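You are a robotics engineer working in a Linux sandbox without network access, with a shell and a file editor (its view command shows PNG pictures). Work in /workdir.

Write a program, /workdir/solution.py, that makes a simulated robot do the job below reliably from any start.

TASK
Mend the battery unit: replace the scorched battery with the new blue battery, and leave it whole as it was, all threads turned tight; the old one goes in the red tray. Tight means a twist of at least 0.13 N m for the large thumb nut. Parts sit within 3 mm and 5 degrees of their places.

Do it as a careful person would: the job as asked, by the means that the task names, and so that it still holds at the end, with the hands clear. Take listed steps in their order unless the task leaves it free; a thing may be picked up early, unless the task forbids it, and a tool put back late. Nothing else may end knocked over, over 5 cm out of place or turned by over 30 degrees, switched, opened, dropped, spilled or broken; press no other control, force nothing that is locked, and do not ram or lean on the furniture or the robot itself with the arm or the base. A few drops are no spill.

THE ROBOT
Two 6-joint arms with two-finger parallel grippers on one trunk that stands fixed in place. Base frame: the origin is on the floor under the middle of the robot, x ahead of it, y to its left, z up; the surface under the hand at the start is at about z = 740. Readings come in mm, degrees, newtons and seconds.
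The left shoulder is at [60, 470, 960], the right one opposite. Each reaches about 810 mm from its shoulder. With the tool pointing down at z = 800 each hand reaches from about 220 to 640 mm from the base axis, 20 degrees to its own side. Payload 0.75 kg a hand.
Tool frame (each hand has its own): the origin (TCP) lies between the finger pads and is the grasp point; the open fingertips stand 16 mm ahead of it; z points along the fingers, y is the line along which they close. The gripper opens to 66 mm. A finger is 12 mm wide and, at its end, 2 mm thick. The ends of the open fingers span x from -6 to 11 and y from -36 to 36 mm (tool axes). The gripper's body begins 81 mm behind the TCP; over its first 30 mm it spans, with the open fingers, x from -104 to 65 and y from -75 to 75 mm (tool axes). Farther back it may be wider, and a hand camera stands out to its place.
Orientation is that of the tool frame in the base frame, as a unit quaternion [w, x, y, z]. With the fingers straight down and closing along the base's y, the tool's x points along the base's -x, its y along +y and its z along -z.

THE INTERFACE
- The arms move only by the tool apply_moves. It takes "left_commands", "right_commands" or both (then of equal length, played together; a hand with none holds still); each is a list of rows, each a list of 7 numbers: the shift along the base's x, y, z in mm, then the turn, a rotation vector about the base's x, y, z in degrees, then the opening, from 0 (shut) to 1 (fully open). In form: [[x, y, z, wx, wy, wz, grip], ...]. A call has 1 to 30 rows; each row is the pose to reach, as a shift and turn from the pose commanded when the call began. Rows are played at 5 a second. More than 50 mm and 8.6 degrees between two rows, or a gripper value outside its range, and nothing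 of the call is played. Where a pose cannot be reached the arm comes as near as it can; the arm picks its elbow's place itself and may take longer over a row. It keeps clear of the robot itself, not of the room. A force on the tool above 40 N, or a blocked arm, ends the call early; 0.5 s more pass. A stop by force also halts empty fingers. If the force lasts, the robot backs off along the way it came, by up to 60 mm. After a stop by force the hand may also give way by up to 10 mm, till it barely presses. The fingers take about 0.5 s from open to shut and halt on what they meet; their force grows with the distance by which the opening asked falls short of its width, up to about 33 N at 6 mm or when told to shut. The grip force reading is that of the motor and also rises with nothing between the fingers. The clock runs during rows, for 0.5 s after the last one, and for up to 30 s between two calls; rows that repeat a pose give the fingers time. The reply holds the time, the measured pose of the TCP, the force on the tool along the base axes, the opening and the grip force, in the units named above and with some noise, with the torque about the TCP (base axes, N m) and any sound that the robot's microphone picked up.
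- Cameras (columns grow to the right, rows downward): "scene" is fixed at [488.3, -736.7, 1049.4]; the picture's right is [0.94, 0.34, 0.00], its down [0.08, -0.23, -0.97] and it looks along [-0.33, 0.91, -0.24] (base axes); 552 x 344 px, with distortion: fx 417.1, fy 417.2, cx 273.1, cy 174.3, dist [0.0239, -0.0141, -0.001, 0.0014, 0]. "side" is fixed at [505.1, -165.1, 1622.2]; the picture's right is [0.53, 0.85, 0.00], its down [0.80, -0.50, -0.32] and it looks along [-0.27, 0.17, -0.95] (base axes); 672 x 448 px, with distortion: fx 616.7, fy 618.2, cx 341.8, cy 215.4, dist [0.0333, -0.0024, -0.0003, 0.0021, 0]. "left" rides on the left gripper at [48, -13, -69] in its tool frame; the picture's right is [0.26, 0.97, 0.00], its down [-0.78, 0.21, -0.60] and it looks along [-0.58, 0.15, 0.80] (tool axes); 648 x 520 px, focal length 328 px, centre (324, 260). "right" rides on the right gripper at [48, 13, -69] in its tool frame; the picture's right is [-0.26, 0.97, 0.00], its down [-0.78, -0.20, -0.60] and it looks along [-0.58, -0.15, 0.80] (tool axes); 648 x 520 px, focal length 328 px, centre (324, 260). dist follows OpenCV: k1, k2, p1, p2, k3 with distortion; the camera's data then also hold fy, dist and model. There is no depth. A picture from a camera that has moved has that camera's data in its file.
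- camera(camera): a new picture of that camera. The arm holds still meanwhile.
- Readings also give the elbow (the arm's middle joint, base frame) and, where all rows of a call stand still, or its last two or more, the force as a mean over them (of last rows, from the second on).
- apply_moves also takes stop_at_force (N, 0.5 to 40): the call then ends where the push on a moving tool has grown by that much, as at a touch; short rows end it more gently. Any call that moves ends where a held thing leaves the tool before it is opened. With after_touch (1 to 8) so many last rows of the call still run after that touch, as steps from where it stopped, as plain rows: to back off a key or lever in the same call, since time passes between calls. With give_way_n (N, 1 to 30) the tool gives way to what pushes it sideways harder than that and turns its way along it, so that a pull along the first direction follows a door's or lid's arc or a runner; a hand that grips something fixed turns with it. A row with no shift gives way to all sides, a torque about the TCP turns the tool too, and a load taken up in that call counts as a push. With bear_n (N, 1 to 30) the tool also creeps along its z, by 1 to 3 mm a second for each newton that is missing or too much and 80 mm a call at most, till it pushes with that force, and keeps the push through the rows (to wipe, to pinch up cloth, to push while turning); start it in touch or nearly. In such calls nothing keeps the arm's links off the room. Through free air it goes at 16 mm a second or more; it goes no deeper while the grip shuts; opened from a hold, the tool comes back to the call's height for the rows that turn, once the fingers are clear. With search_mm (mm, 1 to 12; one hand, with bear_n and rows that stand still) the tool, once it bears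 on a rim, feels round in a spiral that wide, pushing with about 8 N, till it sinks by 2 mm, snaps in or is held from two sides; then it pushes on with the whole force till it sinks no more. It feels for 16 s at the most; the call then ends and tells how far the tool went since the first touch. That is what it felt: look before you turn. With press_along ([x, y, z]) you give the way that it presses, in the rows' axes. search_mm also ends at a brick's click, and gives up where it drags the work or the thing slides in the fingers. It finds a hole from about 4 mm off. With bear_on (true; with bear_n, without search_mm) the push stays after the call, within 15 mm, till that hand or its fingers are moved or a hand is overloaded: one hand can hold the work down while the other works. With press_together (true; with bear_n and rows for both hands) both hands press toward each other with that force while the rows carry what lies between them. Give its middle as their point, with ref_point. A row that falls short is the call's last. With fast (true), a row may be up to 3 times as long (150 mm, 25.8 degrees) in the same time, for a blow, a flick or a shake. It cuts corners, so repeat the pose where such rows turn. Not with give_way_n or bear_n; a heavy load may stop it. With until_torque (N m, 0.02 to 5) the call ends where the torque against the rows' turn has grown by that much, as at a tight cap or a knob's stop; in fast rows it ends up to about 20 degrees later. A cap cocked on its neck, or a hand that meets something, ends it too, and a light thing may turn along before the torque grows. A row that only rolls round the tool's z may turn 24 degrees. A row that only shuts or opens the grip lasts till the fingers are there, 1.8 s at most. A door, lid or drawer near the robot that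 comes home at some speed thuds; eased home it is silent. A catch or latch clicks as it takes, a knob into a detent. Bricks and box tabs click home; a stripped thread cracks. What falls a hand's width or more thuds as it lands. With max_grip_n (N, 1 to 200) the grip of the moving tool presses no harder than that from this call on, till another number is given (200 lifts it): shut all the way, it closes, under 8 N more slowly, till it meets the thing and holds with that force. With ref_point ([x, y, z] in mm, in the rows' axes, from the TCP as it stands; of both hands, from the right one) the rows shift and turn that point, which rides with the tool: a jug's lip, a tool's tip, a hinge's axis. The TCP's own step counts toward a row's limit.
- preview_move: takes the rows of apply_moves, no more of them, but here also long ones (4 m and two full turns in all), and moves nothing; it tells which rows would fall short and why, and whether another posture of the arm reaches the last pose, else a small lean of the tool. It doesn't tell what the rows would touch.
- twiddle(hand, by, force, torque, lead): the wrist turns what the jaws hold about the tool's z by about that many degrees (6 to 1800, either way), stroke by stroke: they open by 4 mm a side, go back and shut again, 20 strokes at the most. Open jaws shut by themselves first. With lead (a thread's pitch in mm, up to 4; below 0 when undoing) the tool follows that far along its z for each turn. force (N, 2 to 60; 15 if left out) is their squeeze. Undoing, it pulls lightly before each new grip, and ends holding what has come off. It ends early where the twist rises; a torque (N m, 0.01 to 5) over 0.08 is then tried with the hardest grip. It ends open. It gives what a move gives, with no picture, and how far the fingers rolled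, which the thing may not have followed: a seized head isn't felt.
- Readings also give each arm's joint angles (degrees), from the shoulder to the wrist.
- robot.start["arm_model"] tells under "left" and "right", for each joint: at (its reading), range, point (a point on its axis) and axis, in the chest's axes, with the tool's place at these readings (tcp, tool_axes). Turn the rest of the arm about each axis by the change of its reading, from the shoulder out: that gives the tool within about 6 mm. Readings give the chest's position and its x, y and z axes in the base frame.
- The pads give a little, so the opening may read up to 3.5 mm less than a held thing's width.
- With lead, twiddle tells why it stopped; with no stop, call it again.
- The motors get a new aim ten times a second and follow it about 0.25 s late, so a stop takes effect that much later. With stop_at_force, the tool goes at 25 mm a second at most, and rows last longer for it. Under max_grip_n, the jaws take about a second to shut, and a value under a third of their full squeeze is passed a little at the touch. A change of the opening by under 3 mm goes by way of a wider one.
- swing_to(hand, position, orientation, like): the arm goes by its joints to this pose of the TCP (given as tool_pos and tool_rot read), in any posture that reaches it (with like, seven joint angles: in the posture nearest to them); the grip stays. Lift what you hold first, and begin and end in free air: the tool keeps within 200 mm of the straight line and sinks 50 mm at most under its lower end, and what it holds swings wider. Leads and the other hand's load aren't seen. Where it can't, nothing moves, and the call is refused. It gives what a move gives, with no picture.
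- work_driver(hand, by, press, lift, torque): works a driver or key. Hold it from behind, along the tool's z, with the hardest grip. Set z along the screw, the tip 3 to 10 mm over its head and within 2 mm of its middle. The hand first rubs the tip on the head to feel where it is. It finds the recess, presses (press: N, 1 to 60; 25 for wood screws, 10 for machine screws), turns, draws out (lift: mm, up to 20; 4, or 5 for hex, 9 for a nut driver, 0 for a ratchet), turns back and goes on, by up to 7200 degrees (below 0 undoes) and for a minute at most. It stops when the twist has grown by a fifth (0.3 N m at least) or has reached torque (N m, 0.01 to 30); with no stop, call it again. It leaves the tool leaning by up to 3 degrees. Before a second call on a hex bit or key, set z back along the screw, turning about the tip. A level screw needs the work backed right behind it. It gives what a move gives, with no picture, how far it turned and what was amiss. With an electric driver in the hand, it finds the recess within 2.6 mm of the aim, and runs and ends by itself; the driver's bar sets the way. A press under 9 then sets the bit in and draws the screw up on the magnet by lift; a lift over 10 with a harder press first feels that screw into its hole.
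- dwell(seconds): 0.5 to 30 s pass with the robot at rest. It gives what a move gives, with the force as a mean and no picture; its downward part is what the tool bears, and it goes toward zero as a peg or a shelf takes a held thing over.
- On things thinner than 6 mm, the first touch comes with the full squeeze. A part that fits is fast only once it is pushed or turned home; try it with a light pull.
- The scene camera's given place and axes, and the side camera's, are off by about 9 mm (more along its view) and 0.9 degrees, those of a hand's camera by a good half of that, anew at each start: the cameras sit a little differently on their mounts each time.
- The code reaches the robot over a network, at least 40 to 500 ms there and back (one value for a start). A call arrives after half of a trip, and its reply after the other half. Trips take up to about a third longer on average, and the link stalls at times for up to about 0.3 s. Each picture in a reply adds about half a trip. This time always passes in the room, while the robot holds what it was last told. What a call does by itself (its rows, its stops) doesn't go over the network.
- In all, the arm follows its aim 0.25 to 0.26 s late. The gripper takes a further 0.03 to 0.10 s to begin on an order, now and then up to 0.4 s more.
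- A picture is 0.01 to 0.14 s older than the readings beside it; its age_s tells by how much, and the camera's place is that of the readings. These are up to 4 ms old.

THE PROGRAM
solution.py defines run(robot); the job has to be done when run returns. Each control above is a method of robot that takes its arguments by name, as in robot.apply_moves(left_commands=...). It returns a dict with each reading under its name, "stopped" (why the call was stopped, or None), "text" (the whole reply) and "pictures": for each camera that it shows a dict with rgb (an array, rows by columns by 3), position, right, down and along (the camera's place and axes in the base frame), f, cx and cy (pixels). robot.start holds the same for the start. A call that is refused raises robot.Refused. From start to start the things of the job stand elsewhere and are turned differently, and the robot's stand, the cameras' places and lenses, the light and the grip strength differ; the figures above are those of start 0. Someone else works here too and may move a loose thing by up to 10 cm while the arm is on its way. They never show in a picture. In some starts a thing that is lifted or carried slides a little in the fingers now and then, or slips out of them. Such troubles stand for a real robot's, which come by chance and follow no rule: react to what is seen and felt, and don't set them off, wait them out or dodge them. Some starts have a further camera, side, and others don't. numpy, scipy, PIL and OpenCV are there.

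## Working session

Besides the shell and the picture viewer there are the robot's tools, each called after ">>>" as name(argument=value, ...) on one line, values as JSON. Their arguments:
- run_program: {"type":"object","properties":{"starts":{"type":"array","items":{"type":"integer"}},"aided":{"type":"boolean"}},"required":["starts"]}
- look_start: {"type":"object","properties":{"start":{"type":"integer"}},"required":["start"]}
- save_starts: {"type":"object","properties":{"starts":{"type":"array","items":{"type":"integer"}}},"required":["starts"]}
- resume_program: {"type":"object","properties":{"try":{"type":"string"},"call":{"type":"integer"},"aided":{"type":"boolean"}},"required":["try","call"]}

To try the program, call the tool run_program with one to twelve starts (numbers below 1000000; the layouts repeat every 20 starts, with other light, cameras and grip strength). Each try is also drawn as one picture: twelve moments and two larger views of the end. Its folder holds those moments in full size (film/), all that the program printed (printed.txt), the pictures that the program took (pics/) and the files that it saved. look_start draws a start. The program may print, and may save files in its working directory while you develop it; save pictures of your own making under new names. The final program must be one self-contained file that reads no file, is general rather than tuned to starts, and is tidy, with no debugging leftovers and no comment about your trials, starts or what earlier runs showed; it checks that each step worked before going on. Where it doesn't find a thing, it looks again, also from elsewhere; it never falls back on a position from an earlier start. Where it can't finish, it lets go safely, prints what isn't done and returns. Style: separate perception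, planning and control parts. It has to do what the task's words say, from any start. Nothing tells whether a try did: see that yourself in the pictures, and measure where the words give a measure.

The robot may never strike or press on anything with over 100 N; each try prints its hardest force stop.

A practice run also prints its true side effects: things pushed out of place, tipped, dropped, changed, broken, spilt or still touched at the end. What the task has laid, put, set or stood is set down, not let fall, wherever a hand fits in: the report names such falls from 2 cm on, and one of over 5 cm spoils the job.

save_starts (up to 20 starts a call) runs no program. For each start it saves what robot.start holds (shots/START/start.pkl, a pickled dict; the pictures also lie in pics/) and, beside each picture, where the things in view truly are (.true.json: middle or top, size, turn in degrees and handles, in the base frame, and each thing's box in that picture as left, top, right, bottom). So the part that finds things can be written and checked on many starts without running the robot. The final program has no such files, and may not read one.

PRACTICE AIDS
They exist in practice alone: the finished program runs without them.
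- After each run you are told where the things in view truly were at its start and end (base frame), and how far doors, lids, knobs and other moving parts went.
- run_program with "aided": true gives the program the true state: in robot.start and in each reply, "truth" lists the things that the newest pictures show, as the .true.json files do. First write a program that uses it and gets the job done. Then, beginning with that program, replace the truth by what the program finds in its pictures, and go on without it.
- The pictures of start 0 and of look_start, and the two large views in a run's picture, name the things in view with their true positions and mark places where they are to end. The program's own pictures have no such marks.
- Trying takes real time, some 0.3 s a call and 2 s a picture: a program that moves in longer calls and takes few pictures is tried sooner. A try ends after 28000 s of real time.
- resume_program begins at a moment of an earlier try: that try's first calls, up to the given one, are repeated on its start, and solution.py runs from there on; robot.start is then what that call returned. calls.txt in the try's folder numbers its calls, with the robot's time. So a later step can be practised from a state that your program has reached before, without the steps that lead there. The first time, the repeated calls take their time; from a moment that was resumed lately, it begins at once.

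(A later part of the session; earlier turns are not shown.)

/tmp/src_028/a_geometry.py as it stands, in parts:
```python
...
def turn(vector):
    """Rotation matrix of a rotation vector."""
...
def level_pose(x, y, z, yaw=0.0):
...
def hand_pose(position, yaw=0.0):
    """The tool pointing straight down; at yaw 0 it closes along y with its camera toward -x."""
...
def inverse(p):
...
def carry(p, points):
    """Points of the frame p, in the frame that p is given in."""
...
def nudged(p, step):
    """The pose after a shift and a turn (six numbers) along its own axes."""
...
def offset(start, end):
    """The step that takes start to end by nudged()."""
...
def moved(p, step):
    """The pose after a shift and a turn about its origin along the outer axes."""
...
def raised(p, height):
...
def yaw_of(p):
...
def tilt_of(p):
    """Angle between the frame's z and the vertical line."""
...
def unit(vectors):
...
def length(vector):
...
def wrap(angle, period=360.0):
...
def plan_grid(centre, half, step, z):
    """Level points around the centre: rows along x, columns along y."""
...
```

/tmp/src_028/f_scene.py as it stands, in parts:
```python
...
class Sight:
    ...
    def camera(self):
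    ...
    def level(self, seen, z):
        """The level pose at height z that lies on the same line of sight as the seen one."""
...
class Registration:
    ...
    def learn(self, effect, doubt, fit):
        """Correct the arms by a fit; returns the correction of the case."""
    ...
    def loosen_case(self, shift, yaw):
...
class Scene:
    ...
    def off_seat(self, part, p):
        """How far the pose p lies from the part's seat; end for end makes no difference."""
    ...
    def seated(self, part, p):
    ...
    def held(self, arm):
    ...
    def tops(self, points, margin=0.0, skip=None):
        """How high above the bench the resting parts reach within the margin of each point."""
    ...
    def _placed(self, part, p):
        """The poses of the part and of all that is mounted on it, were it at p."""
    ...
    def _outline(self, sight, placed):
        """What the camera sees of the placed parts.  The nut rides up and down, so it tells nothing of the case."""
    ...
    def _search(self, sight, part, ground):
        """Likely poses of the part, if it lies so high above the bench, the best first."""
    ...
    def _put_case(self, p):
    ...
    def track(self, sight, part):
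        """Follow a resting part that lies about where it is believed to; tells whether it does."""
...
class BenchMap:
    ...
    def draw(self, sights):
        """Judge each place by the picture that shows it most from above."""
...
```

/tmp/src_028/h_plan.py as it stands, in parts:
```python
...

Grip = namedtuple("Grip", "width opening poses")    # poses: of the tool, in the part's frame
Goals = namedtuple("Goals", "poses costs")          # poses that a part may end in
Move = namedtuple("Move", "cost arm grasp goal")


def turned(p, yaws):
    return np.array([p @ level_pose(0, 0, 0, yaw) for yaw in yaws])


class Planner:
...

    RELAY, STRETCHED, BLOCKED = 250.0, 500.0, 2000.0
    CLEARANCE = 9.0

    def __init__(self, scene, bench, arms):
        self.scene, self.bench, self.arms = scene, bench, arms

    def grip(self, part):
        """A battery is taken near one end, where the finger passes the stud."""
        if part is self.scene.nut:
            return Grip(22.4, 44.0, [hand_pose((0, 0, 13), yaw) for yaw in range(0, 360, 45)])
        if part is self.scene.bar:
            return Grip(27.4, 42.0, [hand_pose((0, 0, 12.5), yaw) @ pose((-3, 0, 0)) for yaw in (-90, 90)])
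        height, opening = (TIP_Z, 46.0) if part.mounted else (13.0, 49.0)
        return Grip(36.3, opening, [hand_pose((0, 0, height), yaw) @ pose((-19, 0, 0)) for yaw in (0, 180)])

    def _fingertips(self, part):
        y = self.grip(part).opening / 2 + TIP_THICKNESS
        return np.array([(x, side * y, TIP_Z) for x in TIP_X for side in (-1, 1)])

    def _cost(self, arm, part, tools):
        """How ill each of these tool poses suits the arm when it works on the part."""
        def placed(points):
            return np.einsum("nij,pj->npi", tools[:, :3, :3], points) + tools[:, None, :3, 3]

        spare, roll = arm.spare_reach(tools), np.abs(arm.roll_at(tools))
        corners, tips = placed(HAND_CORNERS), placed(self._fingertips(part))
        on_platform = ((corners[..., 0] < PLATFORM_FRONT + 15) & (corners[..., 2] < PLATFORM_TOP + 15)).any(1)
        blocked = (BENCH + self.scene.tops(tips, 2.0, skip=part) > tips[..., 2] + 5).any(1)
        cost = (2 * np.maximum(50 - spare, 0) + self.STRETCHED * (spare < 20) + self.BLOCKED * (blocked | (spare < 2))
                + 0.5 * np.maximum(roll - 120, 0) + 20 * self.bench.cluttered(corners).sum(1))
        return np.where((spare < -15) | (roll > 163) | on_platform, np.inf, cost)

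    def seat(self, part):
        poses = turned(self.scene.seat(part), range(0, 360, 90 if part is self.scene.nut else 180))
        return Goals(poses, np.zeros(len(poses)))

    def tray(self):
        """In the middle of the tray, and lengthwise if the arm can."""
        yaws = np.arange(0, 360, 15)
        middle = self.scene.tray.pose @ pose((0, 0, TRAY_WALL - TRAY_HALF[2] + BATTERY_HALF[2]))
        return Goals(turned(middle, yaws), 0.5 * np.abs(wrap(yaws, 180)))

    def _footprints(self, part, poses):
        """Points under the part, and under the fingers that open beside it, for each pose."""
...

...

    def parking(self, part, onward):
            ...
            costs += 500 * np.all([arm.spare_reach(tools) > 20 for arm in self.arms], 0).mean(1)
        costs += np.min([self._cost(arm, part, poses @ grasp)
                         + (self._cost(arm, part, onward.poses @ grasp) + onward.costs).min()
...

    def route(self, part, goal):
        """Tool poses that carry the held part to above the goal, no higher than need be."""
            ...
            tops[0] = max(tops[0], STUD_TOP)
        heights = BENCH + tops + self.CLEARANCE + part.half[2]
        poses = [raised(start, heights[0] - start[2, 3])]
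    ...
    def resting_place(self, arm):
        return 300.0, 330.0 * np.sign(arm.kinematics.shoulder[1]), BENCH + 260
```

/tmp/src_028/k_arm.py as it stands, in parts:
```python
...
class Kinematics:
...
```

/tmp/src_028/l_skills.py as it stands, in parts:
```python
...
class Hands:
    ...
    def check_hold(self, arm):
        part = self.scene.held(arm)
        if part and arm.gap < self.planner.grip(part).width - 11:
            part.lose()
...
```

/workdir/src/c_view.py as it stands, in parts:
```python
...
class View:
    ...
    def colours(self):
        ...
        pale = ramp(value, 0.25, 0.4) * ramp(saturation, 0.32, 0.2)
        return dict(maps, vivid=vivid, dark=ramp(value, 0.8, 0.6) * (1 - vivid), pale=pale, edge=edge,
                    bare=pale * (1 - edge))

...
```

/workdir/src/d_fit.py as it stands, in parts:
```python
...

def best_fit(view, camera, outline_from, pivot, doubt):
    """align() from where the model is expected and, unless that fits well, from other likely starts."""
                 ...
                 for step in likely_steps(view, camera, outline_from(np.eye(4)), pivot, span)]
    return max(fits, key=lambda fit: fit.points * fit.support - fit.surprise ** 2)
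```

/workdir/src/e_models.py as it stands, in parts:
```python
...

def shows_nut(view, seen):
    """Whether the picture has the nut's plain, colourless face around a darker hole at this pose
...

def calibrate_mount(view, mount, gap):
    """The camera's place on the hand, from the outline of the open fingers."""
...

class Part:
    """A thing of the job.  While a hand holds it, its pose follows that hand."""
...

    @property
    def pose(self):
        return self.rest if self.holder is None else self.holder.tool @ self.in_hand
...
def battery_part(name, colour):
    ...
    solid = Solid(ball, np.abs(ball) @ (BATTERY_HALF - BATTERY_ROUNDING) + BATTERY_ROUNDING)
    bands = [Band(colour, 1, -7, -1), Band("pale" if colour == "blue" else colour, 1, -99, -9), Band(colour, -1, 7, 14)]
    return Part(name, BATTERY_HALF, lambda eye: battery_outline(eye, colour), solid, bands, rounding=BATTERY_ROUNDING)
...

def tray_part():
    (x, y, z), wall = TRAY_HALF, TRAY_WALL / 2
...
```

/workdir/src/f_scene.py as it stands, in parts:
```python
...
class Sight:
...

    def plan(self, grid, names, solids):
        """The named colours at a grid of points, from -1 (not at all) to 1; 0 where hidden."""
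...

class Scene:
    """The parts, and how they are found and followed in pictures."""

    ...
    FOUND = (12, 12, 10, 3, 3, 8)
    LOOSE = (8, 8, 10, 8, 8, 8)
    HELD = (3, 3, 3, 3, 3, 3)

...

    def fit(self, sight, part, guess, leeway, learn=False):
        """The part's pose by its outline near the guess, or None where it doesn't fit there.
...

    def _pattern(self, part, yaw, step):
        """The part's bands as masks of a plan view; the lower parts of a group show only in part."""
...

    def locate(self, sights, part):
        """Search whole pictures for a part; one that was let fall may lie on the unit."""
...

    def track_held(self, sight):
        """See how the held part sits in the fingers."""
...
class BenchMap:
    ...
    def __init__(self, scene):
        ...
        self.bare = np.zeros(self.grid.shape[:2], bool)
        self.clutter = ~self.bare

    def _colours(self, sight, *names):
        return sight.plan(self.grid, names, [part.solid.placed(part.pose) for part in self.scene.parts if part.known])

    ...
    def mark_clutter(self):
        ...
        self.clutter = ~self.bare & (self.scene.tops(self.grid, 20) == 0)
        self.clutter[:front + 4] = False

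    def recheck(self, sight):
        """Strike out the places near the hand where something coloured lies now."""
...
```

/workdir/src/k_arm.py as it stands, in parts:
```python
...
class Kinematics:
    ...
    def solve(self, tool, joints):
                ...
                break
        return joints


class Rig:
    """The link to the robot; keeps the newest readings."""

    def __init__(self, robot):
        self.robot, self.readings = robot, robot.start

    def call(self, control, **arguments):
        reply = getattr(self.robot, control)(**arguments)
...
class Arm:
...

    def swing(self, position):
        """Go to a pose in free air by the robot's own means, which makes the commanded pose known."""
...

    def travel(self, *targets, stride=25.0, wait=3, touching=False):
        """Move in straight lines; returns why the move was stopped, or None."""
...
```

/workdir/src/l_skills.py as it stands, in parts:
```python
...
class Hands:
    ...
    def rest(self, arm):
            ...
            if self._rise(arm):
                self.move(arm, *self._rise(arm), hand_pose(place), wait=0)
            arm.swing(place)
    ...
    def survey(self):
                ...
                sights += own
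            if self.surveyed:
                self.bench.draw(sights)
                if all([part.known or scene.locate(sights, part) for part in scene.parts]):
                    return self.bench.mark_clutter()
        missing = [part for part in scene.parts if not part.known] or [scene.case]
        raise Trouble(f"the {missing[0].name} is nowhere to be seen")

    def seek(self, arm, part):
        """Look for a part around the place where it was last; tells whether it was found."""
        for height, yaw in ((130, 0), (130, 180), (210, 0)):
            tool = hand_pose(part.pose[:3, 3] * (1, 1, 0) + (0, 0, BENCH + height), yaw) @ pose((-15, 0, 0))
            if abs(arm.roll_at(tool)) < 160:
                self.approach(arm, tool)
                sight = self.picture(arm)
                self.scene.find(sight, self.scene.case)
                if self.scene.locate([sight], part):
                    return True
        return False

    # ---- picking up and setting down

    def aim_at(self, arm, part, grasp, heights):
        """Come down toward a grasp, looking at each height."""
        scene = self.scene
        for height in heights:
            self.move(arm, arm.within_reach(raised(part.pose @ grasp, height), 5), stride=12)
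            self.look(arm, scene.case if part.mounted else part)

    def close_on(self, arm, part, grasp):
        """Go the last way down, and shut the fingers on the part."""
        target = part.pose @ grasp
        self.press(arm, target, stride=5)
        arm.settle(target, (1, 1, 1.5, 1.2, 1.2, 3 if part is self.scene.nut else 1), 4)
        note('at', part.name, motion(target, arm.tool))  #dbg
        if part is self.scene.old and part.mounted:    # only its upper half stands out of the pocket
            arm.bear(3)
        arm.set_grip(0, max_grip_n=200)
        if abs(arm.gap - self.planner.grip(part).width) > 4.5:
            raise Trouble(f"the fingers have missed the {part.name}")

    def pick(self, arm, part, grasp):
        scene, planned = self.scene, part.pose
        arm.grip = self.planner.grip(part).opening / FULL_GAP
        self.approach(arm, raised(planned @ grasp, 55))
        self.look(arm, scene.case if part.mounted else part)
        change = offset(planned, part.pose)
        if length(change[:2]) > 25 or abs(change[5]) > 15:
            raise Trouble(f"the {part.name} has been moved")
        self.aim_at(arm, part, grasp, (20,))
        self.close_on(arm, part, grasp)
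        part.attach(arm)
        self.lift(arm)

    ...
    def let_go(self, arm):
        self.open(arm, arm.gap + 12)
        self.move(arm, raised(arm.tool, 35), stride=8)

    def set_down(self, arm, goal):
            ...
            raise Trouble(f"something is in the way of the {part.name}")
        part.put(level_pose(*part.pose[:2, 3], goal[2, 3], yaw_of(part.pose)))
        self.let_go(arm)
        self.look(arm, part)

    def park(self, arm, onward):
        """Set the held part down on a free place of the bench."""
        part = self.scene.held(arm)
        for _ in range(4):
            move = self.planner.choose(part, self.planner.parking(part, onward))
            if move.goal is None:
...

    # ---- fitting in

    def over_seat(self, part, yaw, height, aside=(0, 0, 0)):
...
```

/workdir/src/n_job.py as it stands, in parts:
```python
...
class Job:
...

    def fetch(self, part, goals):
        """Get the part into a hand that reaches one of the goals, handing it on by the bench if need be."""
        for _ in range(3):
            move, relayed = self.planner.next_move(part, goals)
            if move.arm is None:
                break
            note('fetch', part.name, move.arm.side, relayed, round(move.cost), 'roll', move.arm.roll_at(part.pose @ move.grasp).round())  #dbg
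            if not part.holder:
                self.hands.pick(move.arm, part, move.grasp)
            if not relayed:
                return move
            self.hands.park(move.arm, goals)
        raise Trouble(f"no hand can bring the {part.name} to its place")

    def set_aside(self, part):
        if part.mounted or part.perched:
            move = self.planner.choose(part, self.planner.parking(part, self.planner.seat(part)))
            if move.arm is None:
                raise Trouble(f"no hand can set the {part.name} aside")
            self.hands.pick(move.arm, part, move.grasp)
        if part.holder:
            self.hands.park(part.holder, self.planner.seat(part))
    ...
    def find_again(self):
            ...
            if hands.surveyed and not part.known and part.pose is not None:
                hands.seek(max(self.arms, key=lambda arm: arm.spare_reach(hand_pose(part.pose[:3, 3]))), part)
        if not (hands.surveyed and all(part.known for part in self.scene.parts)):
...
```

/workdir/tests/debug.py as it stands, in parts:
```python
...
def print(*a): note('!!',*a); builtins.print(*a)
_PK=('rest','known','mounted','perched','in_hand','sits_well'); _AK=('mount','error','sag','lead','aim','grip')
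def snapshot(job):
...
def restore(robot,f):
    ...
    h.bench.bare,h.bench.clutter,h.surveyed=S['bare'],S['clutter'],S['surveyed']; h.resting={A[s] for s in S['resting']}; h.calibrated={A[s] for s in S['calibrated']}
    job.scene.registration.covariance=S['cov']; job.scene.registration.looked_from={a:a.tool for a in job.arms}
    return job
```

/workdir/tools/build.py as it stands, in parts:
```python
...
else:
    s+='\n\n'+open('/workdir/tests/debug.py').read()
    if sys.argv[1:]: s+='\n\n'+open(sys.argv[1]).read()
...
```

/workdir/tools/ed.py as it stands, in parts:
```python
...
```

View /workdir/view/a.jpg

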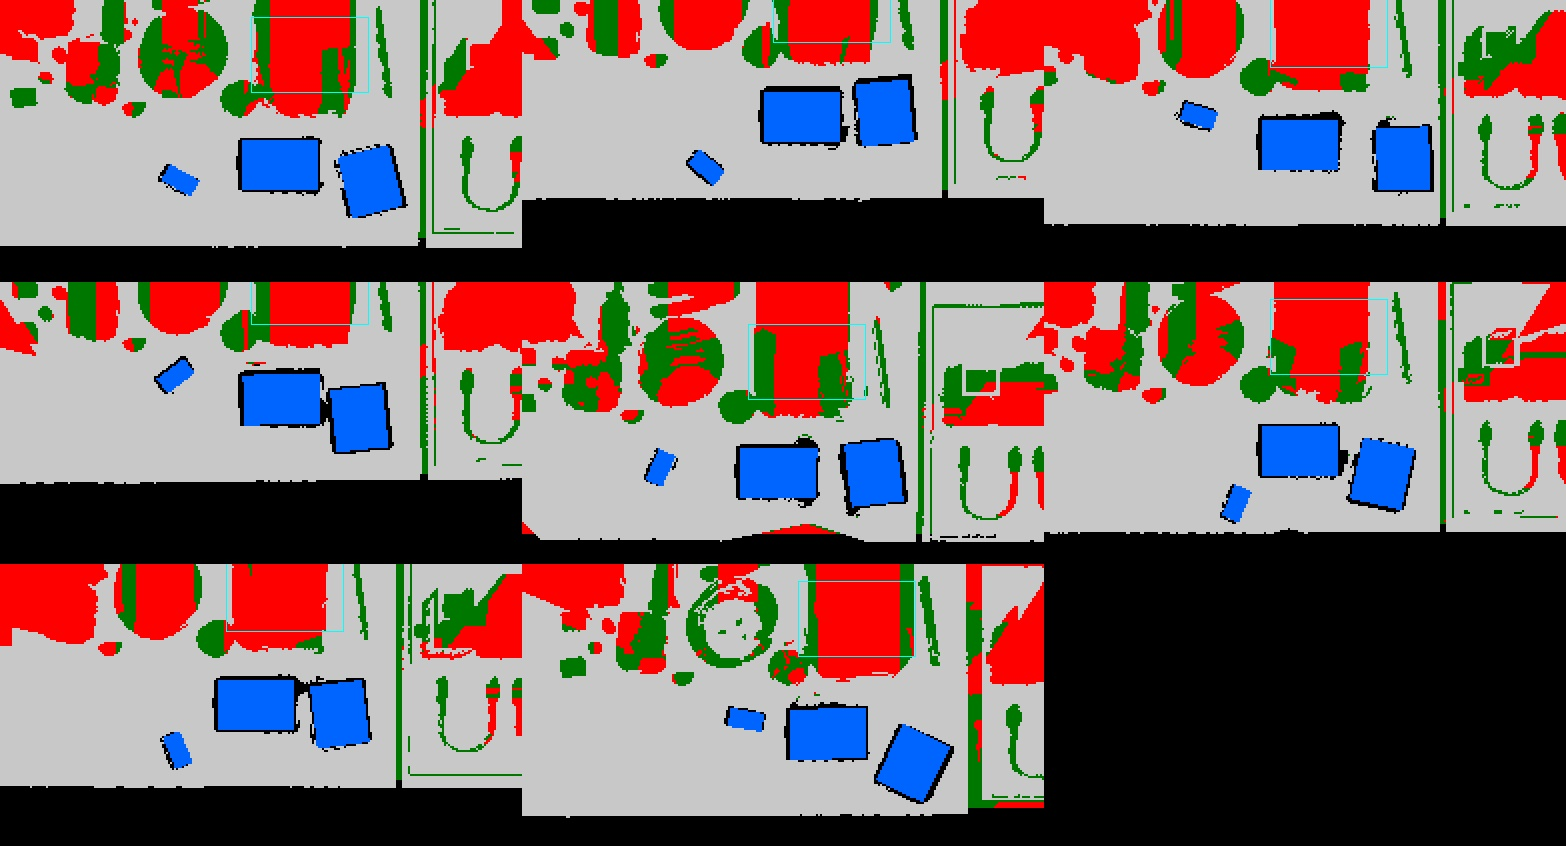

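```bash
cd /workdir/tools; cat > e2.py <<'E'
from ed import *
# ---------------- models
between('e_models.py','def shows_nut','def calibrate_mount','')
between('e_models.py','class Part:','    @property\n    def pose','''UPRIGHT, ON_SIDE, UPSIDE_DOWN = 0, 90, 180    # how far a part has rolled over


class Part:
    """A thing of the job.  Its frame has z upward; one that has toppled lies rolled about its hinge
    in that frame.  While a hand holds it, its pose follows that hand."""

    def __init__(self, name, size, outline, solid, bands, blocks=None, rounding=0.0, hinge=(0, 1, 0), ways=()):
        self.name, self.bands, self.rounding = name, bands, rounding
        self._size, self._outline, self._solid, self._blocks = np.array(size, float), outline, solid, blocks
        self.hinge, self.ways = np.array(hinge, float), [(UPRIGHT, 0), *ways]    # each way to lie has a yaw
        self.lying = UPRIGHT
        self.rest = None         # where it was seen last
        self.known = False       # it is believed to be there still
        self.mounted = False     # it is a part of the unit
        self.perched = False     # it lies on other parts, at a height and slant that must be seen
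        self.holder, self.in_hand = None, None
        self.sits_well = False   # it was last seen about square in the fingers

    @property
    def body(self):
        return pose(rotation=turn(self.lying * self.hinge))

    @property
    def half(self):
        return np.abs(self.body[:3, :3]) @ self._size

    @property
    def solid(self):
        return self._solid.placed(self.body)

    @property
    def blocks(self):
        return self._blocks or [Block((0, 0), self.half[:2], self.half[2])]

    def outline(self, eye):
        return self._outline(carry(inverse(self.body), eye)).placed(self.body)

''')
between('e_models.py','    bands = [Band(colour, 1, -7, -1)','def tray_part','''    bands = [Band(colour, 1, -7, -1), Band("labelled" if colour == "blue" else colour, 1, -99, -9),
             Band(colour, -1, 7, 14)]
    return Part(name, BATTERY_HALF, lambda eye: battery_outline(eye, colour), solid, bands, rounding=BATTERY_ROUNDING,
                hinge=(1, 0, 0), ways=[(UPSIDE_DOWN, 0), (ON_SIDE, 0), (ON_SIDE, 180)])


def bar_part():
    return Part("clamp bar", BAR_HALF, bar_outline, Solid.box(BAR_HALF),
                [Band("yellow", 1, -99, -1), Band("yellow", -1, 5, 12)], ways=[(ON_SIDE, 0)])


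def nut_part():
    bands = [Band("edge", 1, -1.5, 1), Band("edge", 1, -10, -8), Band("edge", -1, 6, 10)]
    return Part("thumb nut", (NUT_RADIUS, NUT_RADIUS, NUT_HALF_HEIGHT), nut_outline,
                Solid.disc(NUT_RADIUS, -NUT_HALF_HEIGHT, NUT_HALF_HEIGHT), bands, rounding=NUT_RADIUS,
                ways=[(UPSIDE_DOWN, 0)] + [(ON_SIDE, yaw) for yaw in range(0, 360, 36)])


''')
sub('c_view.py','''pale=pale, edge=edge,
                    bare=pale * (1 - edge))''','''edge=edge,
                    bare=pale * (1 - edge), labelled=np.maximum(pale, 0.8 * maps["blue"]))''')

# ---------------- scene
sub('f_scene.py','''    def plan(self, grid, names, solids):''','''    def shows_well(self, place):
        """Whether a place lies close by, well inside the picture, and is seen aslant."""
        way, local = place - self.camera[:3, 3], carry(inverse(self.camera), place)
        return length(way) < 190 and length(way[:2]) > 0.25 * length(way) and self.view.contains(self.view.project(local), 50)

    def plan(self, grid, names, solids):''')
sub('f_scene.py','''class Scene:
''','''Match = namedtuple("Match", "merit pose lying")


class Scene:
''')
sub('f_scene.py','''    LOOSE = (8, 8, 10, 8, 8, 8)
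''','''    FALLEN = (8, 8, 2, 1, 1, 10)
    LOOSE = (8, 8, 10, 8, 8, 8)
''')
between('f_scene.py','    def fit(self, sight, part, guess','    def _pattern','''    def _match(self, sight, part, guess, leeway, learn=False):
        """Lay the part's outline on the picture near the guess; None where it doesn't fit there.
        With learn, what the leeway doesn't account for is put down to the arm and to the case."""
        pivot = guess @ pose((0, 0, DECK)) if part is self.case else guess
        if part is self.nut and part.holder is sight.arm:    # too small to tell its distance and slant well
            leeway = (*leeway[:2], 2.0, 0.3, 0.3, 0.01)
        effect = self.registration.effect(sight, pivot, self.case.pose if part.mounted else None)
        own = np.diag(np.square(leeway))
        doubt = own if part.holder else own + self.registration.doubt(effect)
        fit = best_fit(sight.view, sight.camera, lambda shift: self._outline(sight, self._placed(part, shift @ guess)),
                       pivot, doubt)
        note('    fit', part.name, part.lying, round(fit.support, 2), fit.points, fit.step, np.sqrt(np.diag(fit.spread))[:3], fit.surprise)  #dbg
        support, points = (0.45, 20) if part is self.nut else (0.65, 80 if part is self.case and not learn else 28)
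        vague = max(fit.spread[0, 0], fit.spread[1, 1]) > (5.0 if part in (self.case, self.tray) else 2.5) ** 2
        if fit.support < support or fit.points < points or fit.surprise > 5.5 or vague:
            return None
        if not learn:
            return Match(merit(fit), nudged(pivot, fit.step) @ inverse(pivot) @ guess, part.lying)
        self._put_case(moved(self.case.pose, self.registration.learn(effect, doubt, fit)))
        return Match(merit(fit), nudged(guess, own @ np.linalg.solve(doubt, fit.step)), part.lying)

    def fit(self, sight, part, guess, leeway, learn=False):
        """The part's pose by its outline near the guess, or None."""
        match = self._match(sight, part, guess, leeway, learn)
        return match.pose if match else None

''')
sub('d_fit.py','''def best_fit(''','''def merit(fit):
    return fit.points * fit.support - fit.surprise ** 2


def best_fit(''')
sub('d_fit.py','key=lambda fit: fit.points * fit.support - fit.surprise ** 2)','key=merit)')
between('f_scene.py','    def locate(self','    def track_held','''    def hints(self, sights, part, fallen):
        """Where the pictures seem to show the part, the best first; a fallen one may lie on the unit."""
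        part.lying, grounds = UPRIGHT, [0.0]
        if fallen:
            steps = (DECK, DECK + BATTERY_HALF[2], DECK + BATTERY_HALF[2] + 2 * BAR_HALF[2])
            grounds += steps if part is self.nut else steps[:1]
        found = [hit for sight in sights for ground in grounds for hit in self._search(sight, part, ground)]
        return [(sight, guess) for _, sight, guess in sorted(found, key=lambda hit: -hit[0])
                if part is not self.new or length(guess[:2, 3] - self.good.pose[:2, 3]) > 15][:7]

    def locate(self, sights, part):
        """Search whole pictures for a part that stands upright on the bench."""
        for sight, guess in [(sights[-1], part.pose)] * part.known + self.hints(sights, part, fallen=False):
            note('   candidate', part.name, guess[:3, 3], yaw_of(guess))  #dbg
            seen = self.fit(sight, part, guess, self.FOUND)
            if seen is not None and self._take(sight, part, seen):
                return True
        return False

    def _ways_to_lie(self, sight, part, guess):
        """The matches for all the ways in which the part may lie about the guess."""
        ground = self.tops(guess[:3, 3], 5.0, skip=part)
        for part.lying, yaw in part.ways:
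            start = sight.level(guess, BENCH + ground + part.half[2]) @ level_pose(0, 0, 0, yaw)
            aslant = self.tops(guess[:3, 3], length(part.half[:2]), skip=part) > TRAY_WALL + 1
            match = self._match(sight, part, start, self.LOOSE if aslant else self.FALLEN)
            if match:
                yield match

    def identify(self, sight, part, expected):
        """Find a part that may have fallen, and tell how it lies, in a picture from close by."""
        guesses = []
        for guess in [guess for _, guess in self.hints([sight], part, fallen=True)] + [expected]:
            if sight.shows_well(guess[:3, 3]) and all(length(guess[:2, 3] - other[:2, 3]) > 10 for other in guesses):
                guesses.append(guess)
        matches = [match for guess in guesses[-3:] for match in self._ways_to_lie(sight, part, guess)]
        note('   identify', part.name, len(guesses), [(m.lying, round(m.merit), m.pose[:3, 3].round()) for m in sorted(matches, key=lambda m: -m.merit)[:4]])  #dbg
        for match in sorted(matches, key=lambda match: -match.merit):
            part.lying = match.lying
            if self._take(sight, part, match.pose):
                return True
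        part.lying = UPRIGHT
        return False

    def _take(self, sight, part, seen):
        """Accept a pose that a search has found, unless the part cannot lie there."""
        if part is self.case:
            self._put_case(sight.level(seen, BENCH))
            self.registration.loosen_case(40, 15)
            return self.track(sight, part)
        if part is self.new and length(seen[:3, 3] - self.good.pose[:3, 3]) < 15:
            return False
        footprint = carry(seen, plan_grid((0, 0), 0.9 * part.half, 2.5, 0.0))
        ground = self.tops(footprint, skip=part).max() * (part is not self.tray)
        height = seen[2, 3] - part.half[2] - BENCH
        if not -25 < height < ground + 25:
            return False
        fits = part is not self.tray and part.lying == UPRIGHT
        if fits and part is self.nut and self.bar.mounted and length(self.off_seat(part, seen)[0][:2]) < 2.5:
            part.put(raised(self.seat(part), np.clip(self.off_seat(part, seen)[0][2], 0, THREAD_LENGTH)), mounted=True)
        elif fits and self.seated(part, seen):
            part.put(self.seat(part), mounted=True)
        elif ground > TRAY_WALL + 1 and height > 5:
            part.put(seen, perched=True)
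        else:
            floor = TRAY_WALL if 0 < ground <= TRAY_WALL + 1 else 0.0
            part.put(sight.level(seen, BENCH + floor + part.half[2]))
        return True

    def find(self, sight, part):
        if self.track(sight, part):
            return True
        if part in (self.case, self.tray):
            return self.locate([sight], part)
        return self.identify(sight, part, part.pose)

''')

# ---------------- planning
between('h_plan.py','Grip = namedtuple','def turned','''Grip = namedtuple("Grip", "width opening poses")    # poses: of the tool, in the part's frame
Goals = namedtuple("Goals", "poses costs exact")    # poses that a part may end in; exact ones need a square grasp
Move = namedtuple("Move", "cost arm grasp goal")


''')
between('h_plan.py','    RELAY, STRETCHED','    def _footprints','''    RELAY, STRETCHED, BLOCKED = 250.0, 500.0, 2000.0
    CLEARANCE = 9.0
    TIPPING = 30.0    # a part on its side that is set down so slanted falls upright

    def __init__(self, scene, bench, arms):
        self.scene, self.bench, self.arms = scene, bench, arms
        self.misses = []    # tool poses at which a grasp has failed

    def grip(self, part):
        """A battery is taken near one end, where the finger passes the stud."""
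        if part is self.scene.nut:
            yaws = range(0, 360, 180 if part.lying == ON_SIDE else 45)
            return Grip(22.4, 44.0, [hand_pose((0, 0, 13 if part.lying == UPRIGHT else 12), yaw) for yaw in yaws])
        if part is self.scene.bar:
            width = 2 * part.half[0] - 0.6
            return Grip(width, width + 14.6, [hand_pose((0, 0, 12.5), yaw) @ pose((-3, 0, 0)) for yaw in (-90, 90)])
        width = 2 * part.half[1] - 0.7
        height, opening = (TIP_Z, width + 9.7) if part.mounted else (13.0, width + 12.7)
        return Grip(width, opening, [hand_pose((0, 0, height), yaw) @ pose((-19, 0, 0)) for yaw in (0, 180)])

    def _leaning_grasps(self, part):
        """The grasps, with the hand leaning to either side about the fingers' pads."""
        pad = pose((np.mean(TIP_X), 0, TIP_Z - 4))
        return [(grasp @ nudged(pad, (0, 0, 0, 0, lean, 0)) @ inverse(pad), abs(lean))
                for grasp in self.grip(part).poses for lean in (-32, -16, 16, 32)]

    def _fingertips(self, part, back=0.0):
        return np.array([finger_corner(side, self.grip(part).opening, back, near, True)
                         for near in (0, 1) for side in (-1, 1)])

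    def _cost(self, arm, part, tools):
        """How ill each of these tool poses suits the arm when it works on the part."""
        def placed(points):
            return np.einsum("nij,pj->npi", tools[:, :3, :3], points) + tools[:, None, :3, 3]

        def strikes(points, margin, depth):
            return (BENCH + self.scene.tops(points, margin, skip=part) > points[..., 2] + depth).any(1)

        spare, roll = arm.spare_reach(tools), np.abs(arm.roll_at(tools))
        tilt = np.degrees(np.arccos(np.clip(-tools[:, 2, 2], -1, 1)))
        corners = placed(HAND_CORNERS)
        on_platform = ((corners[..., 0] < PLATFORM_FRONT + 15) & (corners[..., 2] < PLATFORM_TOP + 12)).any(1)
        blocked = strikes(placed(self._fingertips(part)), 2.0, 5.0) | (spare < 2)
        cost = (2 * np.maximum(50 - spare, 0) + self.STRETCHED * (spare < 20) + self.BLOCKED * blocked
                + 0.5 * np.maximum(roll - 120, 0) + 2 * tilt
                + (self.bench.cluttered(corners) * np.maximum(BENCH + 140 - corners[..., 2], 0)).sum(1) / 2)
        if tilt.max() > 10:
            cost += self.BLOCKED * strikes(corners, 25.0, -8.0)
        for miss in self.misses:
            near = np.linalg.norm(tools[:, :3, 3] - miss[:3, 3], axis=1) < 12
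            cost += self.BLOCKED / 2 * (near & (np.abs(tools - miss)[:, :3, :3].max((1, 2)) < 0.4))
        return np.where((spare < -15) | (roll > 163) | (tilt > 38) | on_platform, np.inf, cost)

    def seat(self, part):
        poses = turned(self.scene.seat(part), range(0, 360, 90 if part is self.scene.nut else 180))
        return Goals(poses, np.zeros(len(poses)), True)

    def tray(self):
        """In the middle of the tray, and lengthwise if the arm can."""
        yaws = np.arange(0, 360, 15)
        middle = self.scene.tray.pose @ pose((0, 0, TRAY_WALL - TRAY_HALF[2] + self.scene.old.half[2]))
        return Goals(turned(middle, yaws), 0.5 * np.abs(wrap(yaws, 180)), False)

''')
between('h_plan.py','        costs += np.min([self._cost(arm, part, poses @ grasp)','    def route','''        if part is scene.nut:    # it rolls if it is let fall
            costs += 1.5 * np.maximum(self.bench.front + 90 - poses[:, 0, 3], 0)
        costs += np.min([self._cost(arm, part, poses @ grasp)
                         + (self._cost(arm, part, onward.poses @ grasp) + onward.costs).min()
                         for arm in self.arms for grasp in self.grip(part).poses[::len(self.grip(part).poses) // 2]], 0)
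        if part.lying == ON_SIDE:
            tipped = turn(-self.TIPPING * part.hinge)
            poses = poses @ pose((0, 0, np.abs(tipped[2]) @ part.half - part.half[2]), tipped)
        return Goals(poses[np.isfinite(costs)], costs[np.isfinite(costs)], False)

    def _grasps(self, part, square):
        """The ways to take the part, with their costs, the best first."""
        def rated(grasps):
            return [(self._cost(arm, part, (part.pose @ grasp)[None])[0] + lean, arm, grasp)
                    for arm in self.arms for grasp, lean in grasps]

        if part.holder:
            return [(0.0, part.holder, inverse(part.in_hand))]
        ways = rated([(grasp, 0) for grasp in self.grip(part).poses])
        if not square and not part.mounted and (part.perched or part.lying != UPRIGHT
                                                or min(cost for cost, _, _ in ways) > self.RELAY / 2):
            ways += rated(self._leaning_grasps(part))
        return sorted(ways, key=lambda way: way[0])

    def hemmed_in(self, part):
        """Whether the fingers find no room beside the part."""
        return not part.mounted and self.BLOCKED <= self._grasps(part, False)[0][0] < np.inf

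    def choose(self, part, goals):
        """The best way to bring the part to one of the goals; its cost is infinite if there is none."""
        best = Move(np.inf, None, None, None)
        for first, arm, grasp in self._grasps(part, goals.exact)[:24]:
            if len(goals.poses) and first + goals.costs.min() < best.cost:
                tools = goals.poses @ grasp
                rolling = np.abs(arm.roll_at(tools) - arm.roll_at(part.pose @ grasp))
                costs = first + goals.costs + self._cost(arm, part, tools) + 0.15 * rolling
                if costs.min() < best.cost:
                    best = Move(costs.min(), arm, grasp, goals.poses[costs.argmin()])
        return best

    def next_move(self, part, goals):
        """The first move toward the goals, and whether it only hands the part on by way of the bench."""
        if goals.exact and (part.perched or part.lying != UPRIGHT):
            return self.choose(part, self.parking(part, goals)), True
        direct = self.choose(part, goals)
        if direct.cost > self.RELAY:
            relay = self.choose(part, self.parking(part, goals))
            if relay.cost + self.RELAY < direct.cost:
                return relay, True
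        return direct, False

    def drag(self, part):
        """The arm that slides a part toward more room with its shut fingertips, where it presses, and the shift."""
        shifts = 40 * ring_outline(np.zeros(3), 1.0, "dark").points
        body = carry(part.pose, plan_grid((0, 0), 0.8 * part.half, 4.0, 0.0)).reshape(-1, 3)
        foot = part.pose[2, 3] - part.half[2] - BENCH
        hindered = sum((self.scene.tops(body + share * shifts[:, None], 0.0, skip=part) > foot + 5).sum(1)
                       for share in (0.25, 0.5, 1.0))
        shift = shifts[np.argmin(hindered - self.bench.room(body + shifts[:, None], skip=part).mean(1))]
        top = part.pose[:3, 3] + (0, 0, part.half[2] + TIP_Z)
        return (*self._best_tool(part, lambda yaw: hand_pose(top, yaw) @ pose((-np.mean(TIP_X), 0, 0))), shift)

    def _best_tool(self, part, tool_at):
        """The arm, and the turn of the hand, that suit best."""
        tools = np.array([tool_at(yaw) for yaw in range(0, 360, 45)])
        costs = np.array([self._cost(arm, part, tools) + 0.2 * np.abs(arm.roll_at(tools)) - 0.1 * arm.spare_reach(tools)
                          for arm in self.arms])
        a, k = np.unravel_index(costs.argmin(), costs.shape)
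        return self.arms[a], tools[k]

    def close_view(self, part, place):
        """The arm and the tool's pose from which the camera sees a place closely and aslant."""
        height = max(self.scene.tops(place, 75.0, skip=part) + 32, self.scene.tops(place, 5.0, skip=part) + 62)
        return self._best_tool(part, lambda yaw: hand_pose((*place[:2], BENCH + height), yaw) @ pose((20, 0, 0)))

    def lookouts(self, arm, place):
        """Poses from which the camera sees the bench all round a place."""
        return [arm.within_reach(hand_pose((place[0] + ahead, place[1], BENCH + 160))) for ahead in (-25, 45, -95)]

    def meeting(self, giver, taker, part):
        """For passing a part that is upside down: the giver's tool pose, level and toward the other arm,
        and the grasp on the part's true top that keeps the taker's fingers farthest from the giver's."""
        side = np.sign(giver.kinematics.shoulder[1])
        place = (self.scene.case.pose[0, 3] - 30, 0.0, BENCH + 165)
        tool = pose(place, turn((-90 * side, 0, 0))) @ hand_pose((0, 0, 0), 180)
        lying, part.lying = part.lying, UPRIGHT
        grasps, part.lying = self.grip(part).poses, lying
        tips = np.array([(np.mean(TIP_X), y, TIP_Z) for y in (-part.half[1], part.half[1])])

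        def worth(grasp):
            between = part.in_hand @ part.body @ grasp
            apart = np.linalg.norm(carry(between, tips)[:, None] - tips, axis=2).min()
            return min(apart, 12.0) - 0.05 * abs(taker.kinematics.posture(tool @ between)[5])

        return tool, max(grasps, key=worth)

''')
sub('h_plan.py','heights = BENCH + tops + self.CLEARANCE + part.half[2]','heights = BENCH + tops + self.CLEARANCE + max(np.abs(p[2, :3]) @ part.half for p in (start, goal))')
sub('h_plan.py','''        return 300.0, 330.0 * np.sign(arm.kinematics.shoulder[1]), BENCH + 260''','''        return hand_pose((300.0, 330.0 * np.sign(arm.kinematics.shoulder[1]), BENCH + 260))''')
sub('f_scene.py','''        self.clutter = ~self.bare

''','''        self.clutter = ~self.bare
        self.front = 0.0    # the x of its front edge

''')
sub('f_scene.py','''        self.clutter[:front + 4] = False
''','''        self.clutter[:front + 4] = False
        self.front = self.grid[front, 0, 0]
''')

# ---------------- arm
sub('k_arm.py','''        return joints


class Rig''','''        return joints

    def posture(self, tool):
        """Joint angles for the pose with the elbow up, and the wrist bent down or, for a level tool, up."""
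        seed = self.solve(hand_pose(tool[:3, 3] - self.hand_length * (tool[:3, 2] + (0, 0, 1))), self.home)
        seed[3:] = 0.0, 70.0 if tool[2, 2] < -0.7 else -50.0, 0.0
        return wrap(self.solve(tool, seed))


class Rig''')
between('k_arm.py','    def swing(self','    def travel','''    def swing(self, tool):
        """Go to a pose in free air by the robot's own means, which makes the commanded pose known."""
        k, like = self.kinematics, np.array(self.reading("joint angles"), float)
        like[k.moving] = aim = k.posture(tool)
        self.rig.call("swing_to", hand=self.side, position=tool[:3, 3].tolist(), like=like.tolist(),
                      orientation=np.roll(Rotation.from_matrix(tool[:3, :3]).as_quat(), 1).tolist())
        self.aim = aim
        self.lead = np.clip(self.aim - self.joints - self.sag, -self.TRAIL, self.TRAIL)
        note('swing', self.side, self.aim - self.joints, self.sag)  #dbg

''')

# ---------------- skills
sub('l_skills.py','''self.move(arm, *self._rise(arm), hand_pose(place), wait=0)''','''self.move(arm, *self._rise(arm), place, wait=0)''')
between('l_skills.py','            if self.surveyed:\n                self.bench.draw','    # ---- picking up','''            if self.surveyed:
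                self.bench.draw(sights)
                if all([part.known or self._find_in(sights, part) for part in scene.parts]):
                    return self.bench.mark_clutter()
        missing = [part for part in scene.parts if not part.known] or [scene.case]
        raise Trouble(f"the {missing[0].name} is nowhere to be seen")

    def inspect(self, part, expected):
        """Look closely at where a part is expected; tells whether it lies about there."""
        arm, tool = self.planner.close_view(part, expected[:3, 3])
        arm.grip = 1.0
        self.approach(arm, tool)
        sight = self.picture(arm)
        note('inspect', arm.side, part.name, expected[:3, 3], 'call', len(self.rig.robot.log) - 1)  #dbg
        self.scene.track(sight, self.scene.case)
        return self.scene.identify(sight, part, expected)

    def _find_in(self, sights, part):
        """Find a part with the help of pictures from afar.  One that may have fallen is looked at closely."""
        if part.pose is None or part is self.scene.tray:
            return self.scene.locate(sights, part)
        guesses = []
        for _, guess in self.scene.hints(sights, part, fallen=True):
            if all(length(guess[:2, 3] - other[:2, 3]) > 25 for other in guesses):
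                guesses.append(guess)
        if part is self.scene.nut and length(self.scene.off_seat(part, part.pose)[0][:2]) < 15:
            guesses.insert(1, self.scene.seat(part))
        return any(self.inspect(part, guess) for guess in guesses[:4])

    def seek(self, part):
        """Look for a part around the place where it was last; tells whether it was found."""
        arm = max(self.arms, key=lambda arm: arm.spare_reach(hand_pose(part.pose[:3, 3])))
        arm.grip, sights = 1.0, []
        for tool in self.planner.lookouts(arm, part.pose[:3, 3]):
            self.approach(arm, tool)
            sights.append(self.picture(arm))
            note('lookout', arm.side, part.name, 'call', len(self.rig.robot.log) - 1)  #dbg
            self.scene.track(sights[-1], self.scene.case)
        return self._find_in(sights, part)

''')
sub('l_skills.py','''        if abs(arm.gap - self.planner.grip(part).width) > 4.5:
            raise Trouble(f"the fingers have missed the {part.name}")
''','''        if abs(arm.gap - self.planner.grip(part).width) > 4.5:
            self.planner.misses.append(target)
            if not part.mounted:
                part.lose()
            raise Trouble(f"the fingers have missed the {part.name}")
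''')
sub('l_skills.py','''        scene, planned = self.scene, part.pose
''','''        scene, planned, lying = self.scene, part.pose, part.lying
''')
between('l_skills.py','        self.approach(arm, raised(planned @ grasp, 55))','        self.close_on(arm, part, grasp)\n        part.attach','''        self.approach(arm, raised(planned @ grasp, 55))
        for height in (20, None):
            self.look(arm, scene.case if part.mounted else part)
            change = offset(planned, part.pose)
            if length(change[:2]) > 25 or abs(change[5]) > 15 or part.lying != lying:
                raise Trouble(f"the {part.name} has been moved")
            if height:
                self.move(arm, arm.within_reach(raised(part.pose @ grasp, height), 5), stride=12)
''')
between('l_skills.py','    def aim_at','    def close_on','')
sub('l_skills.py','''        self.move(arm, raised(arm.tool, 35), stride=8)
''','''        self.move(arm, arm.tool @ pose((0, 0, -35)), stride=8)
''')
sub('l_skills.py','''        part.put(level_pose(*part.pose[:2, 3], goal[2, 3], yaw_of(part.pose)))
        self.let_go(arm)
        self.look(arm, part)
''','''        part.put(level_pose(*part.pose[:2, 3], goal[2, 3], yaw_of(part.pose)))
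        self.let_go(arm)
        if tilt_of(goal) < 5:
            self.look(arm, part)
        else:
            part.lose()
            if not self.inspect(part, part.pose):
                raise Trouble(f"the {part.name} has rolled away")
''')
sub('l_skills.py','''    # ---- fitting in
''','''    # ---- putting right what has fallen

    def drag(self, part):
        """Press on the part's top with the shut fingertips, and slide it to where there is more room."""
        arm, tool, shift = self.planner.drag(part)
        note('drag', part.name, shift)  #dbg
        arm.grip = 0.02
        self.approach(arm, raised(tool, 30))
        self.press(arm, raised(tool, -2), stride=3)
        self.press(arm, pose(shift) @ raised(arm.tool, -5), stride=4)
        self.move(arm, raised(arm.tool, 40), stride=8)
        part.lose()
        if not self.inspect(part, pose(shift) @ part.pose):
            raise Trouble(f"the {part.name} has slid away")

    def _take_over(self, giver, taker, grasp):
        """With the hands facing each other, close in on the giver's part by sight and take it."""
        part, scene = self.scene.held(giver), self.scene
        seen, leeway = part.pose, scene.FOUND
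        for back in (55, 30, 16):
            self.move(taker, seen @ part.body @ grasp @ pose((0, 0, -back)), stride=10)
            self.check_hold(giver)
            sight = self.picture(taker)
            fit = scene.fit(sight, part, seen, leeway)
            note('take over', back, 'call', len(self.rig.robot.log) - 1, fit is not None and offset(seen, fit))  #dbg
            if fit is None:
                raise Trouble(f"the {part.name} isn't seen in the other hand")
            seen, leeway = fit, scene.HELD
        target = seen @ part.body @ grasp
        self.move(taker, target, stride=3)
        taker.settle(target, (1, 1, 1, 2, 2, 2), 5)
        note('taker at', offset(target, taker.tool))  #dbg
        taker.set_grip(0, max_grip_n=200)
        if abs(taker.gap - self.planner.grip(part).width) > 4.5:
            self.open(taker, FULL_GAP)
            raise Trouble(f"the other hand has missed the {part.name}")
        self.open(giver, giver.gap + 14)
        part.put(seen @ part.body)
        part.lying = UPRIGHT
        part.attach(taker)

    def turn_over(self, giver):
        """Turn the held part over by passing it to the other hand, which is returned."""
        part, taker = self.scene.held(giver), next(arm for arm in self.arms if arm is not giver)
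        meeting, grasp = self.planner.meeting(giver, taker, part)
        apart = pose((0, 0, -110))
        stations = {giver: meeting @ apart, taker: meeting @ part.in_hand @ part.body @ grasp @ apart}
        self.move(giver, *self._rise(giver), hand_pose(stations[giver][:3, 3]))
        self.resting.clear()
        try:
            self.open(taker, self.planner.grip(part).opening + 6)
            for arm, station in stations.items():
                arm.swing(station)
            self.move(giver, meeting, stride=15)
            self._take_over(giver, taker, grasp)
        finally:
            for arm in sorted(self.arms, key=lambda arm: arm is part.holder):
                arm.travel(arm.tool @ apart, stride=12)
                arm.swing(raised(hand_pose(stations[arm][:3, 3]), 10) if arm is part.holder
                          else self.planner.resting_place(arm))
        self.look(taker, part)
        return taker

    # ---- fitting in
''')

# ---------------- job
between('n_job.py','    def fetch(','    def set_aside','''    def fetch(self, part, goals):
        """Get the part into a hand that reaches one of the goals.  On the way it may have to be slid free,
        turned upright or handed on by the bench."""
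        for _ in range(6):
            if self.planner.hemmed_in(part):
                self.hands.drag(part)
                continue
            move, relayed = self.planner.next_move(part, goals)
            if move.arm is None:
                break
            note('fetch', part.name, part.lying, move.arm.side, relayed, round(move.cost), 'roll', move.arm.roll_at(part.pose @ move.grasp).round(), 'tilt', tilt_of(part.pose @ move.grasp))  #dbg
            if not part.holder:
                self.hands.pick(move.arm, part, move.grasp)
            if not relayed:
                return move
            if goals.exact and part.lying == UPSIDE_DOWN:
                self.hands.turn_over(move.arm)
            self.hands.park(part.holder, goals)
        raise Trouble(f"no hand can bring the {part.name} to its place")

''')
sub('n_job.py','''        if part.mounted or part.perched:
''','''        if part.perched and self.planner.hemmed_in(part):
            self.hands.drag(part)
        if part.mounted or part.perched:
''')
sub('n_job.py','''hands.seek(max(self.arms, key=lambda arm: arm.spare_reach(hand_pose(part.pose[:3, 3]))), part)''','hands.seek(part)')
sub('/workdir/tests/debug.py',"_PK=('rest',","_PK=('lying','rest',")
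sub('/workdir/tests/debug.py',"    job.scene.registration.covariance=S","    h.bench.front=h.bench.grid[np.argmax(h.bench.bare.mean(1)>0.3*h.bench.bare.mean(1).max()),0,0]\n    job.scene.registration.covariance=S")
E
python3 e2.py; ls ../runs/028_start9/snap*; ls ../runs/028_start10/snap*; ls ../runs/028_start13/snap* ../runs/027_start6/snap*; grep -n "==" ../runs/028_start10/notes.txt
```

```text
../runs/028_start9/snap_0.pkl
../runs/028_start9/snap_110.pkl
../runs/028_start9/snap_127.pkl
../runs/028_start9/snap_17.pkl
../runs/028_start9/snap_178.pkl
../runs/028_start9/snap_199.pkl
../runs/028_start9/snap_225.pkl
../runs/028_start9/snap_94.pkl
../runs/028_start10/snap_0.pkl
../runs/028_start10/snap_106.pkl
../runs/028_start10/snap_126.pkl
../runs/028_start10/snap_169.pkl
../runs/028_start10/snap_17.pkl
../runs/028_start10/snap_194.pkl
../runs/028_start10/snap_224.pkl
../runs/028_start10/snap_89.pkl
../runs/027_start6/snap_0.pkl
../runs/027_start6/snap_112.pkl
../runs/027_start6/snap_130.pkl
../runs/027_start6/snap_147.pkl
../runs/027_start6/snap_17.pkl
../runs/027_start6/snap_194.pkl
../runs/027_start6/snap_217.pkl
../runs/027_start6/snap_221.pkl
../runs/027_start6/snap_248.pkl
../runs/027_start6/snap_293.pkl
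../runs/027_start6/snap_320.pkl
../runs/027_start6/snap_346.pkl
../runs/027_start6/snap_86.pkl
../runs/028_start13/snap_0.pkl
../runs/028_start13/snap_107.pkl
../runs/028_start13/snap_126.pkl
../runs/028_start13/snap_168.pkl
../runs/028_start13/snap_17.pkl
../runs/028_start13/snap_208.pkl
../runs/028_start13/snap_248.pkl
../runs/028_start13/snap_288.pkl
../runs/028_start13/snap_91.pkl
1:== look over the bench 0 call 0 t 0.00
21:== take off the thumb nut 0 call 17 t 27.00
76:== take off the clamp bar 0 call 89 t 171.60
94:== lay the scorched battery in the tray 0 call 106 t 207.70
113:== put in the new battery 0 call 126 t 248.50
159:== put on the clamp bar 0 call 169 t 339.50
186:== put on the thumb nut 0 call 194 t 390.20
211:== turn the thumb nut tight 0 call 224 t 451.20
```

```bash
cd /workdir/tools; python3 - <<'E'
from ed import *
sub('l_skills.py','arm.gap < self.planner.grip(part).width - 11','arm.gap < 0.6 * self.planner.grip(part).width')
E
cat > res.sh <<'E'
#!/bin/bash
# res.sh RUN CALL FIRST LAST: build a program that takes the job up from a snapshot, steps FIRST..LAST
cat > /workdir/tests/res.py <<X
def run(robot):
    job=restore(robot,'/workdir/runs/$1/snap_$2.pkl')
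    for name,step in [('again',lambda:(job.free_hands(),job.find_again()))]+job.steps[$3:$4+1]:
        if not job.attempt(name,step): break
X
cd /workdir; python3 tools/build.py tests/res.py
E
chmod +x res.sh; ./res.sh 028_start8 229 6 6; grep "==" ../runs/028_start8/notes.txt ../runs/028_start13/notes.txt | tail -22
```

```text
../runs/028_start8/notes.txt:== take off the thumb nut 0 call 17 t 28.10
../runs/028_start8/notes.txt:== take off the clamp bar 0 call 92 t 197.00
../runs/028_start8/notes.txt:== lay the scorched battery in the tray 0 call 109 t 233.30
../runs/028_start8/notes.txt:== lay the scorched battery in the tray 1 call 122 t 261.00
../runs/028_start8/notes.txt:== put in the new battery 0 call 144 t 312.30
../runs/028_start8/notes.txt:== put in the new battery 1 call 159 t 351.20
../runs/028_start8/notes.txt:== put on the clamp bar 0 call 184 t 409.40
../runs/028_start8/notes.txt:== put on the thumb nut 0 call 220 t 484.30
../runs/028_start8/notes.txt:== put on the thumb nut 1 call 229 t 503.70
../runs/028_start8/notes.txt:== put on the thumb nut 2 call 232 t 510.80
../runs/028_start8/notes.txt:== put on the thumb nut 3 call 232 t 510.80
../runs/028_start8/notes.txt:== put on the thumb nut 4 call 232 t 510.80
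../runs/028_start8/notes.txt:== put on the thumb nut 5 call 232 t 510.80
../runs/028_start13/notes.txt:== look over the bench 0 call 0 t 0.00
../runs/028_start13/notes.txt:== take off the thumb nut 0 call 17 t 26.30
../runs/028_start13/notes.txt:== take off the clamp bar 0 call 91 t 185.40
../runs/028_start13/notes.txt:== lay the scorched battery in the tray 0 call 107 t 220.40
../runs/028_start13/notes.txt:== lay the scorched battery in the tray 1 call 126 t 260.40
../runs/028_start13/notes.txt:== lay the scorched battery in the tray 2 call 168 t 352.60
../runs/028_start13/notes.txt:== lay the scorched battery in the tray 3 call 208 t 443.40
../runs/028_start13/notes.txt:== lay the scorched battery in the tray 4 call 248 t 533.80
../runs/028_start13/notes.txt:== lay the scorched battery in the tray 5 call 288 t 625.40
```

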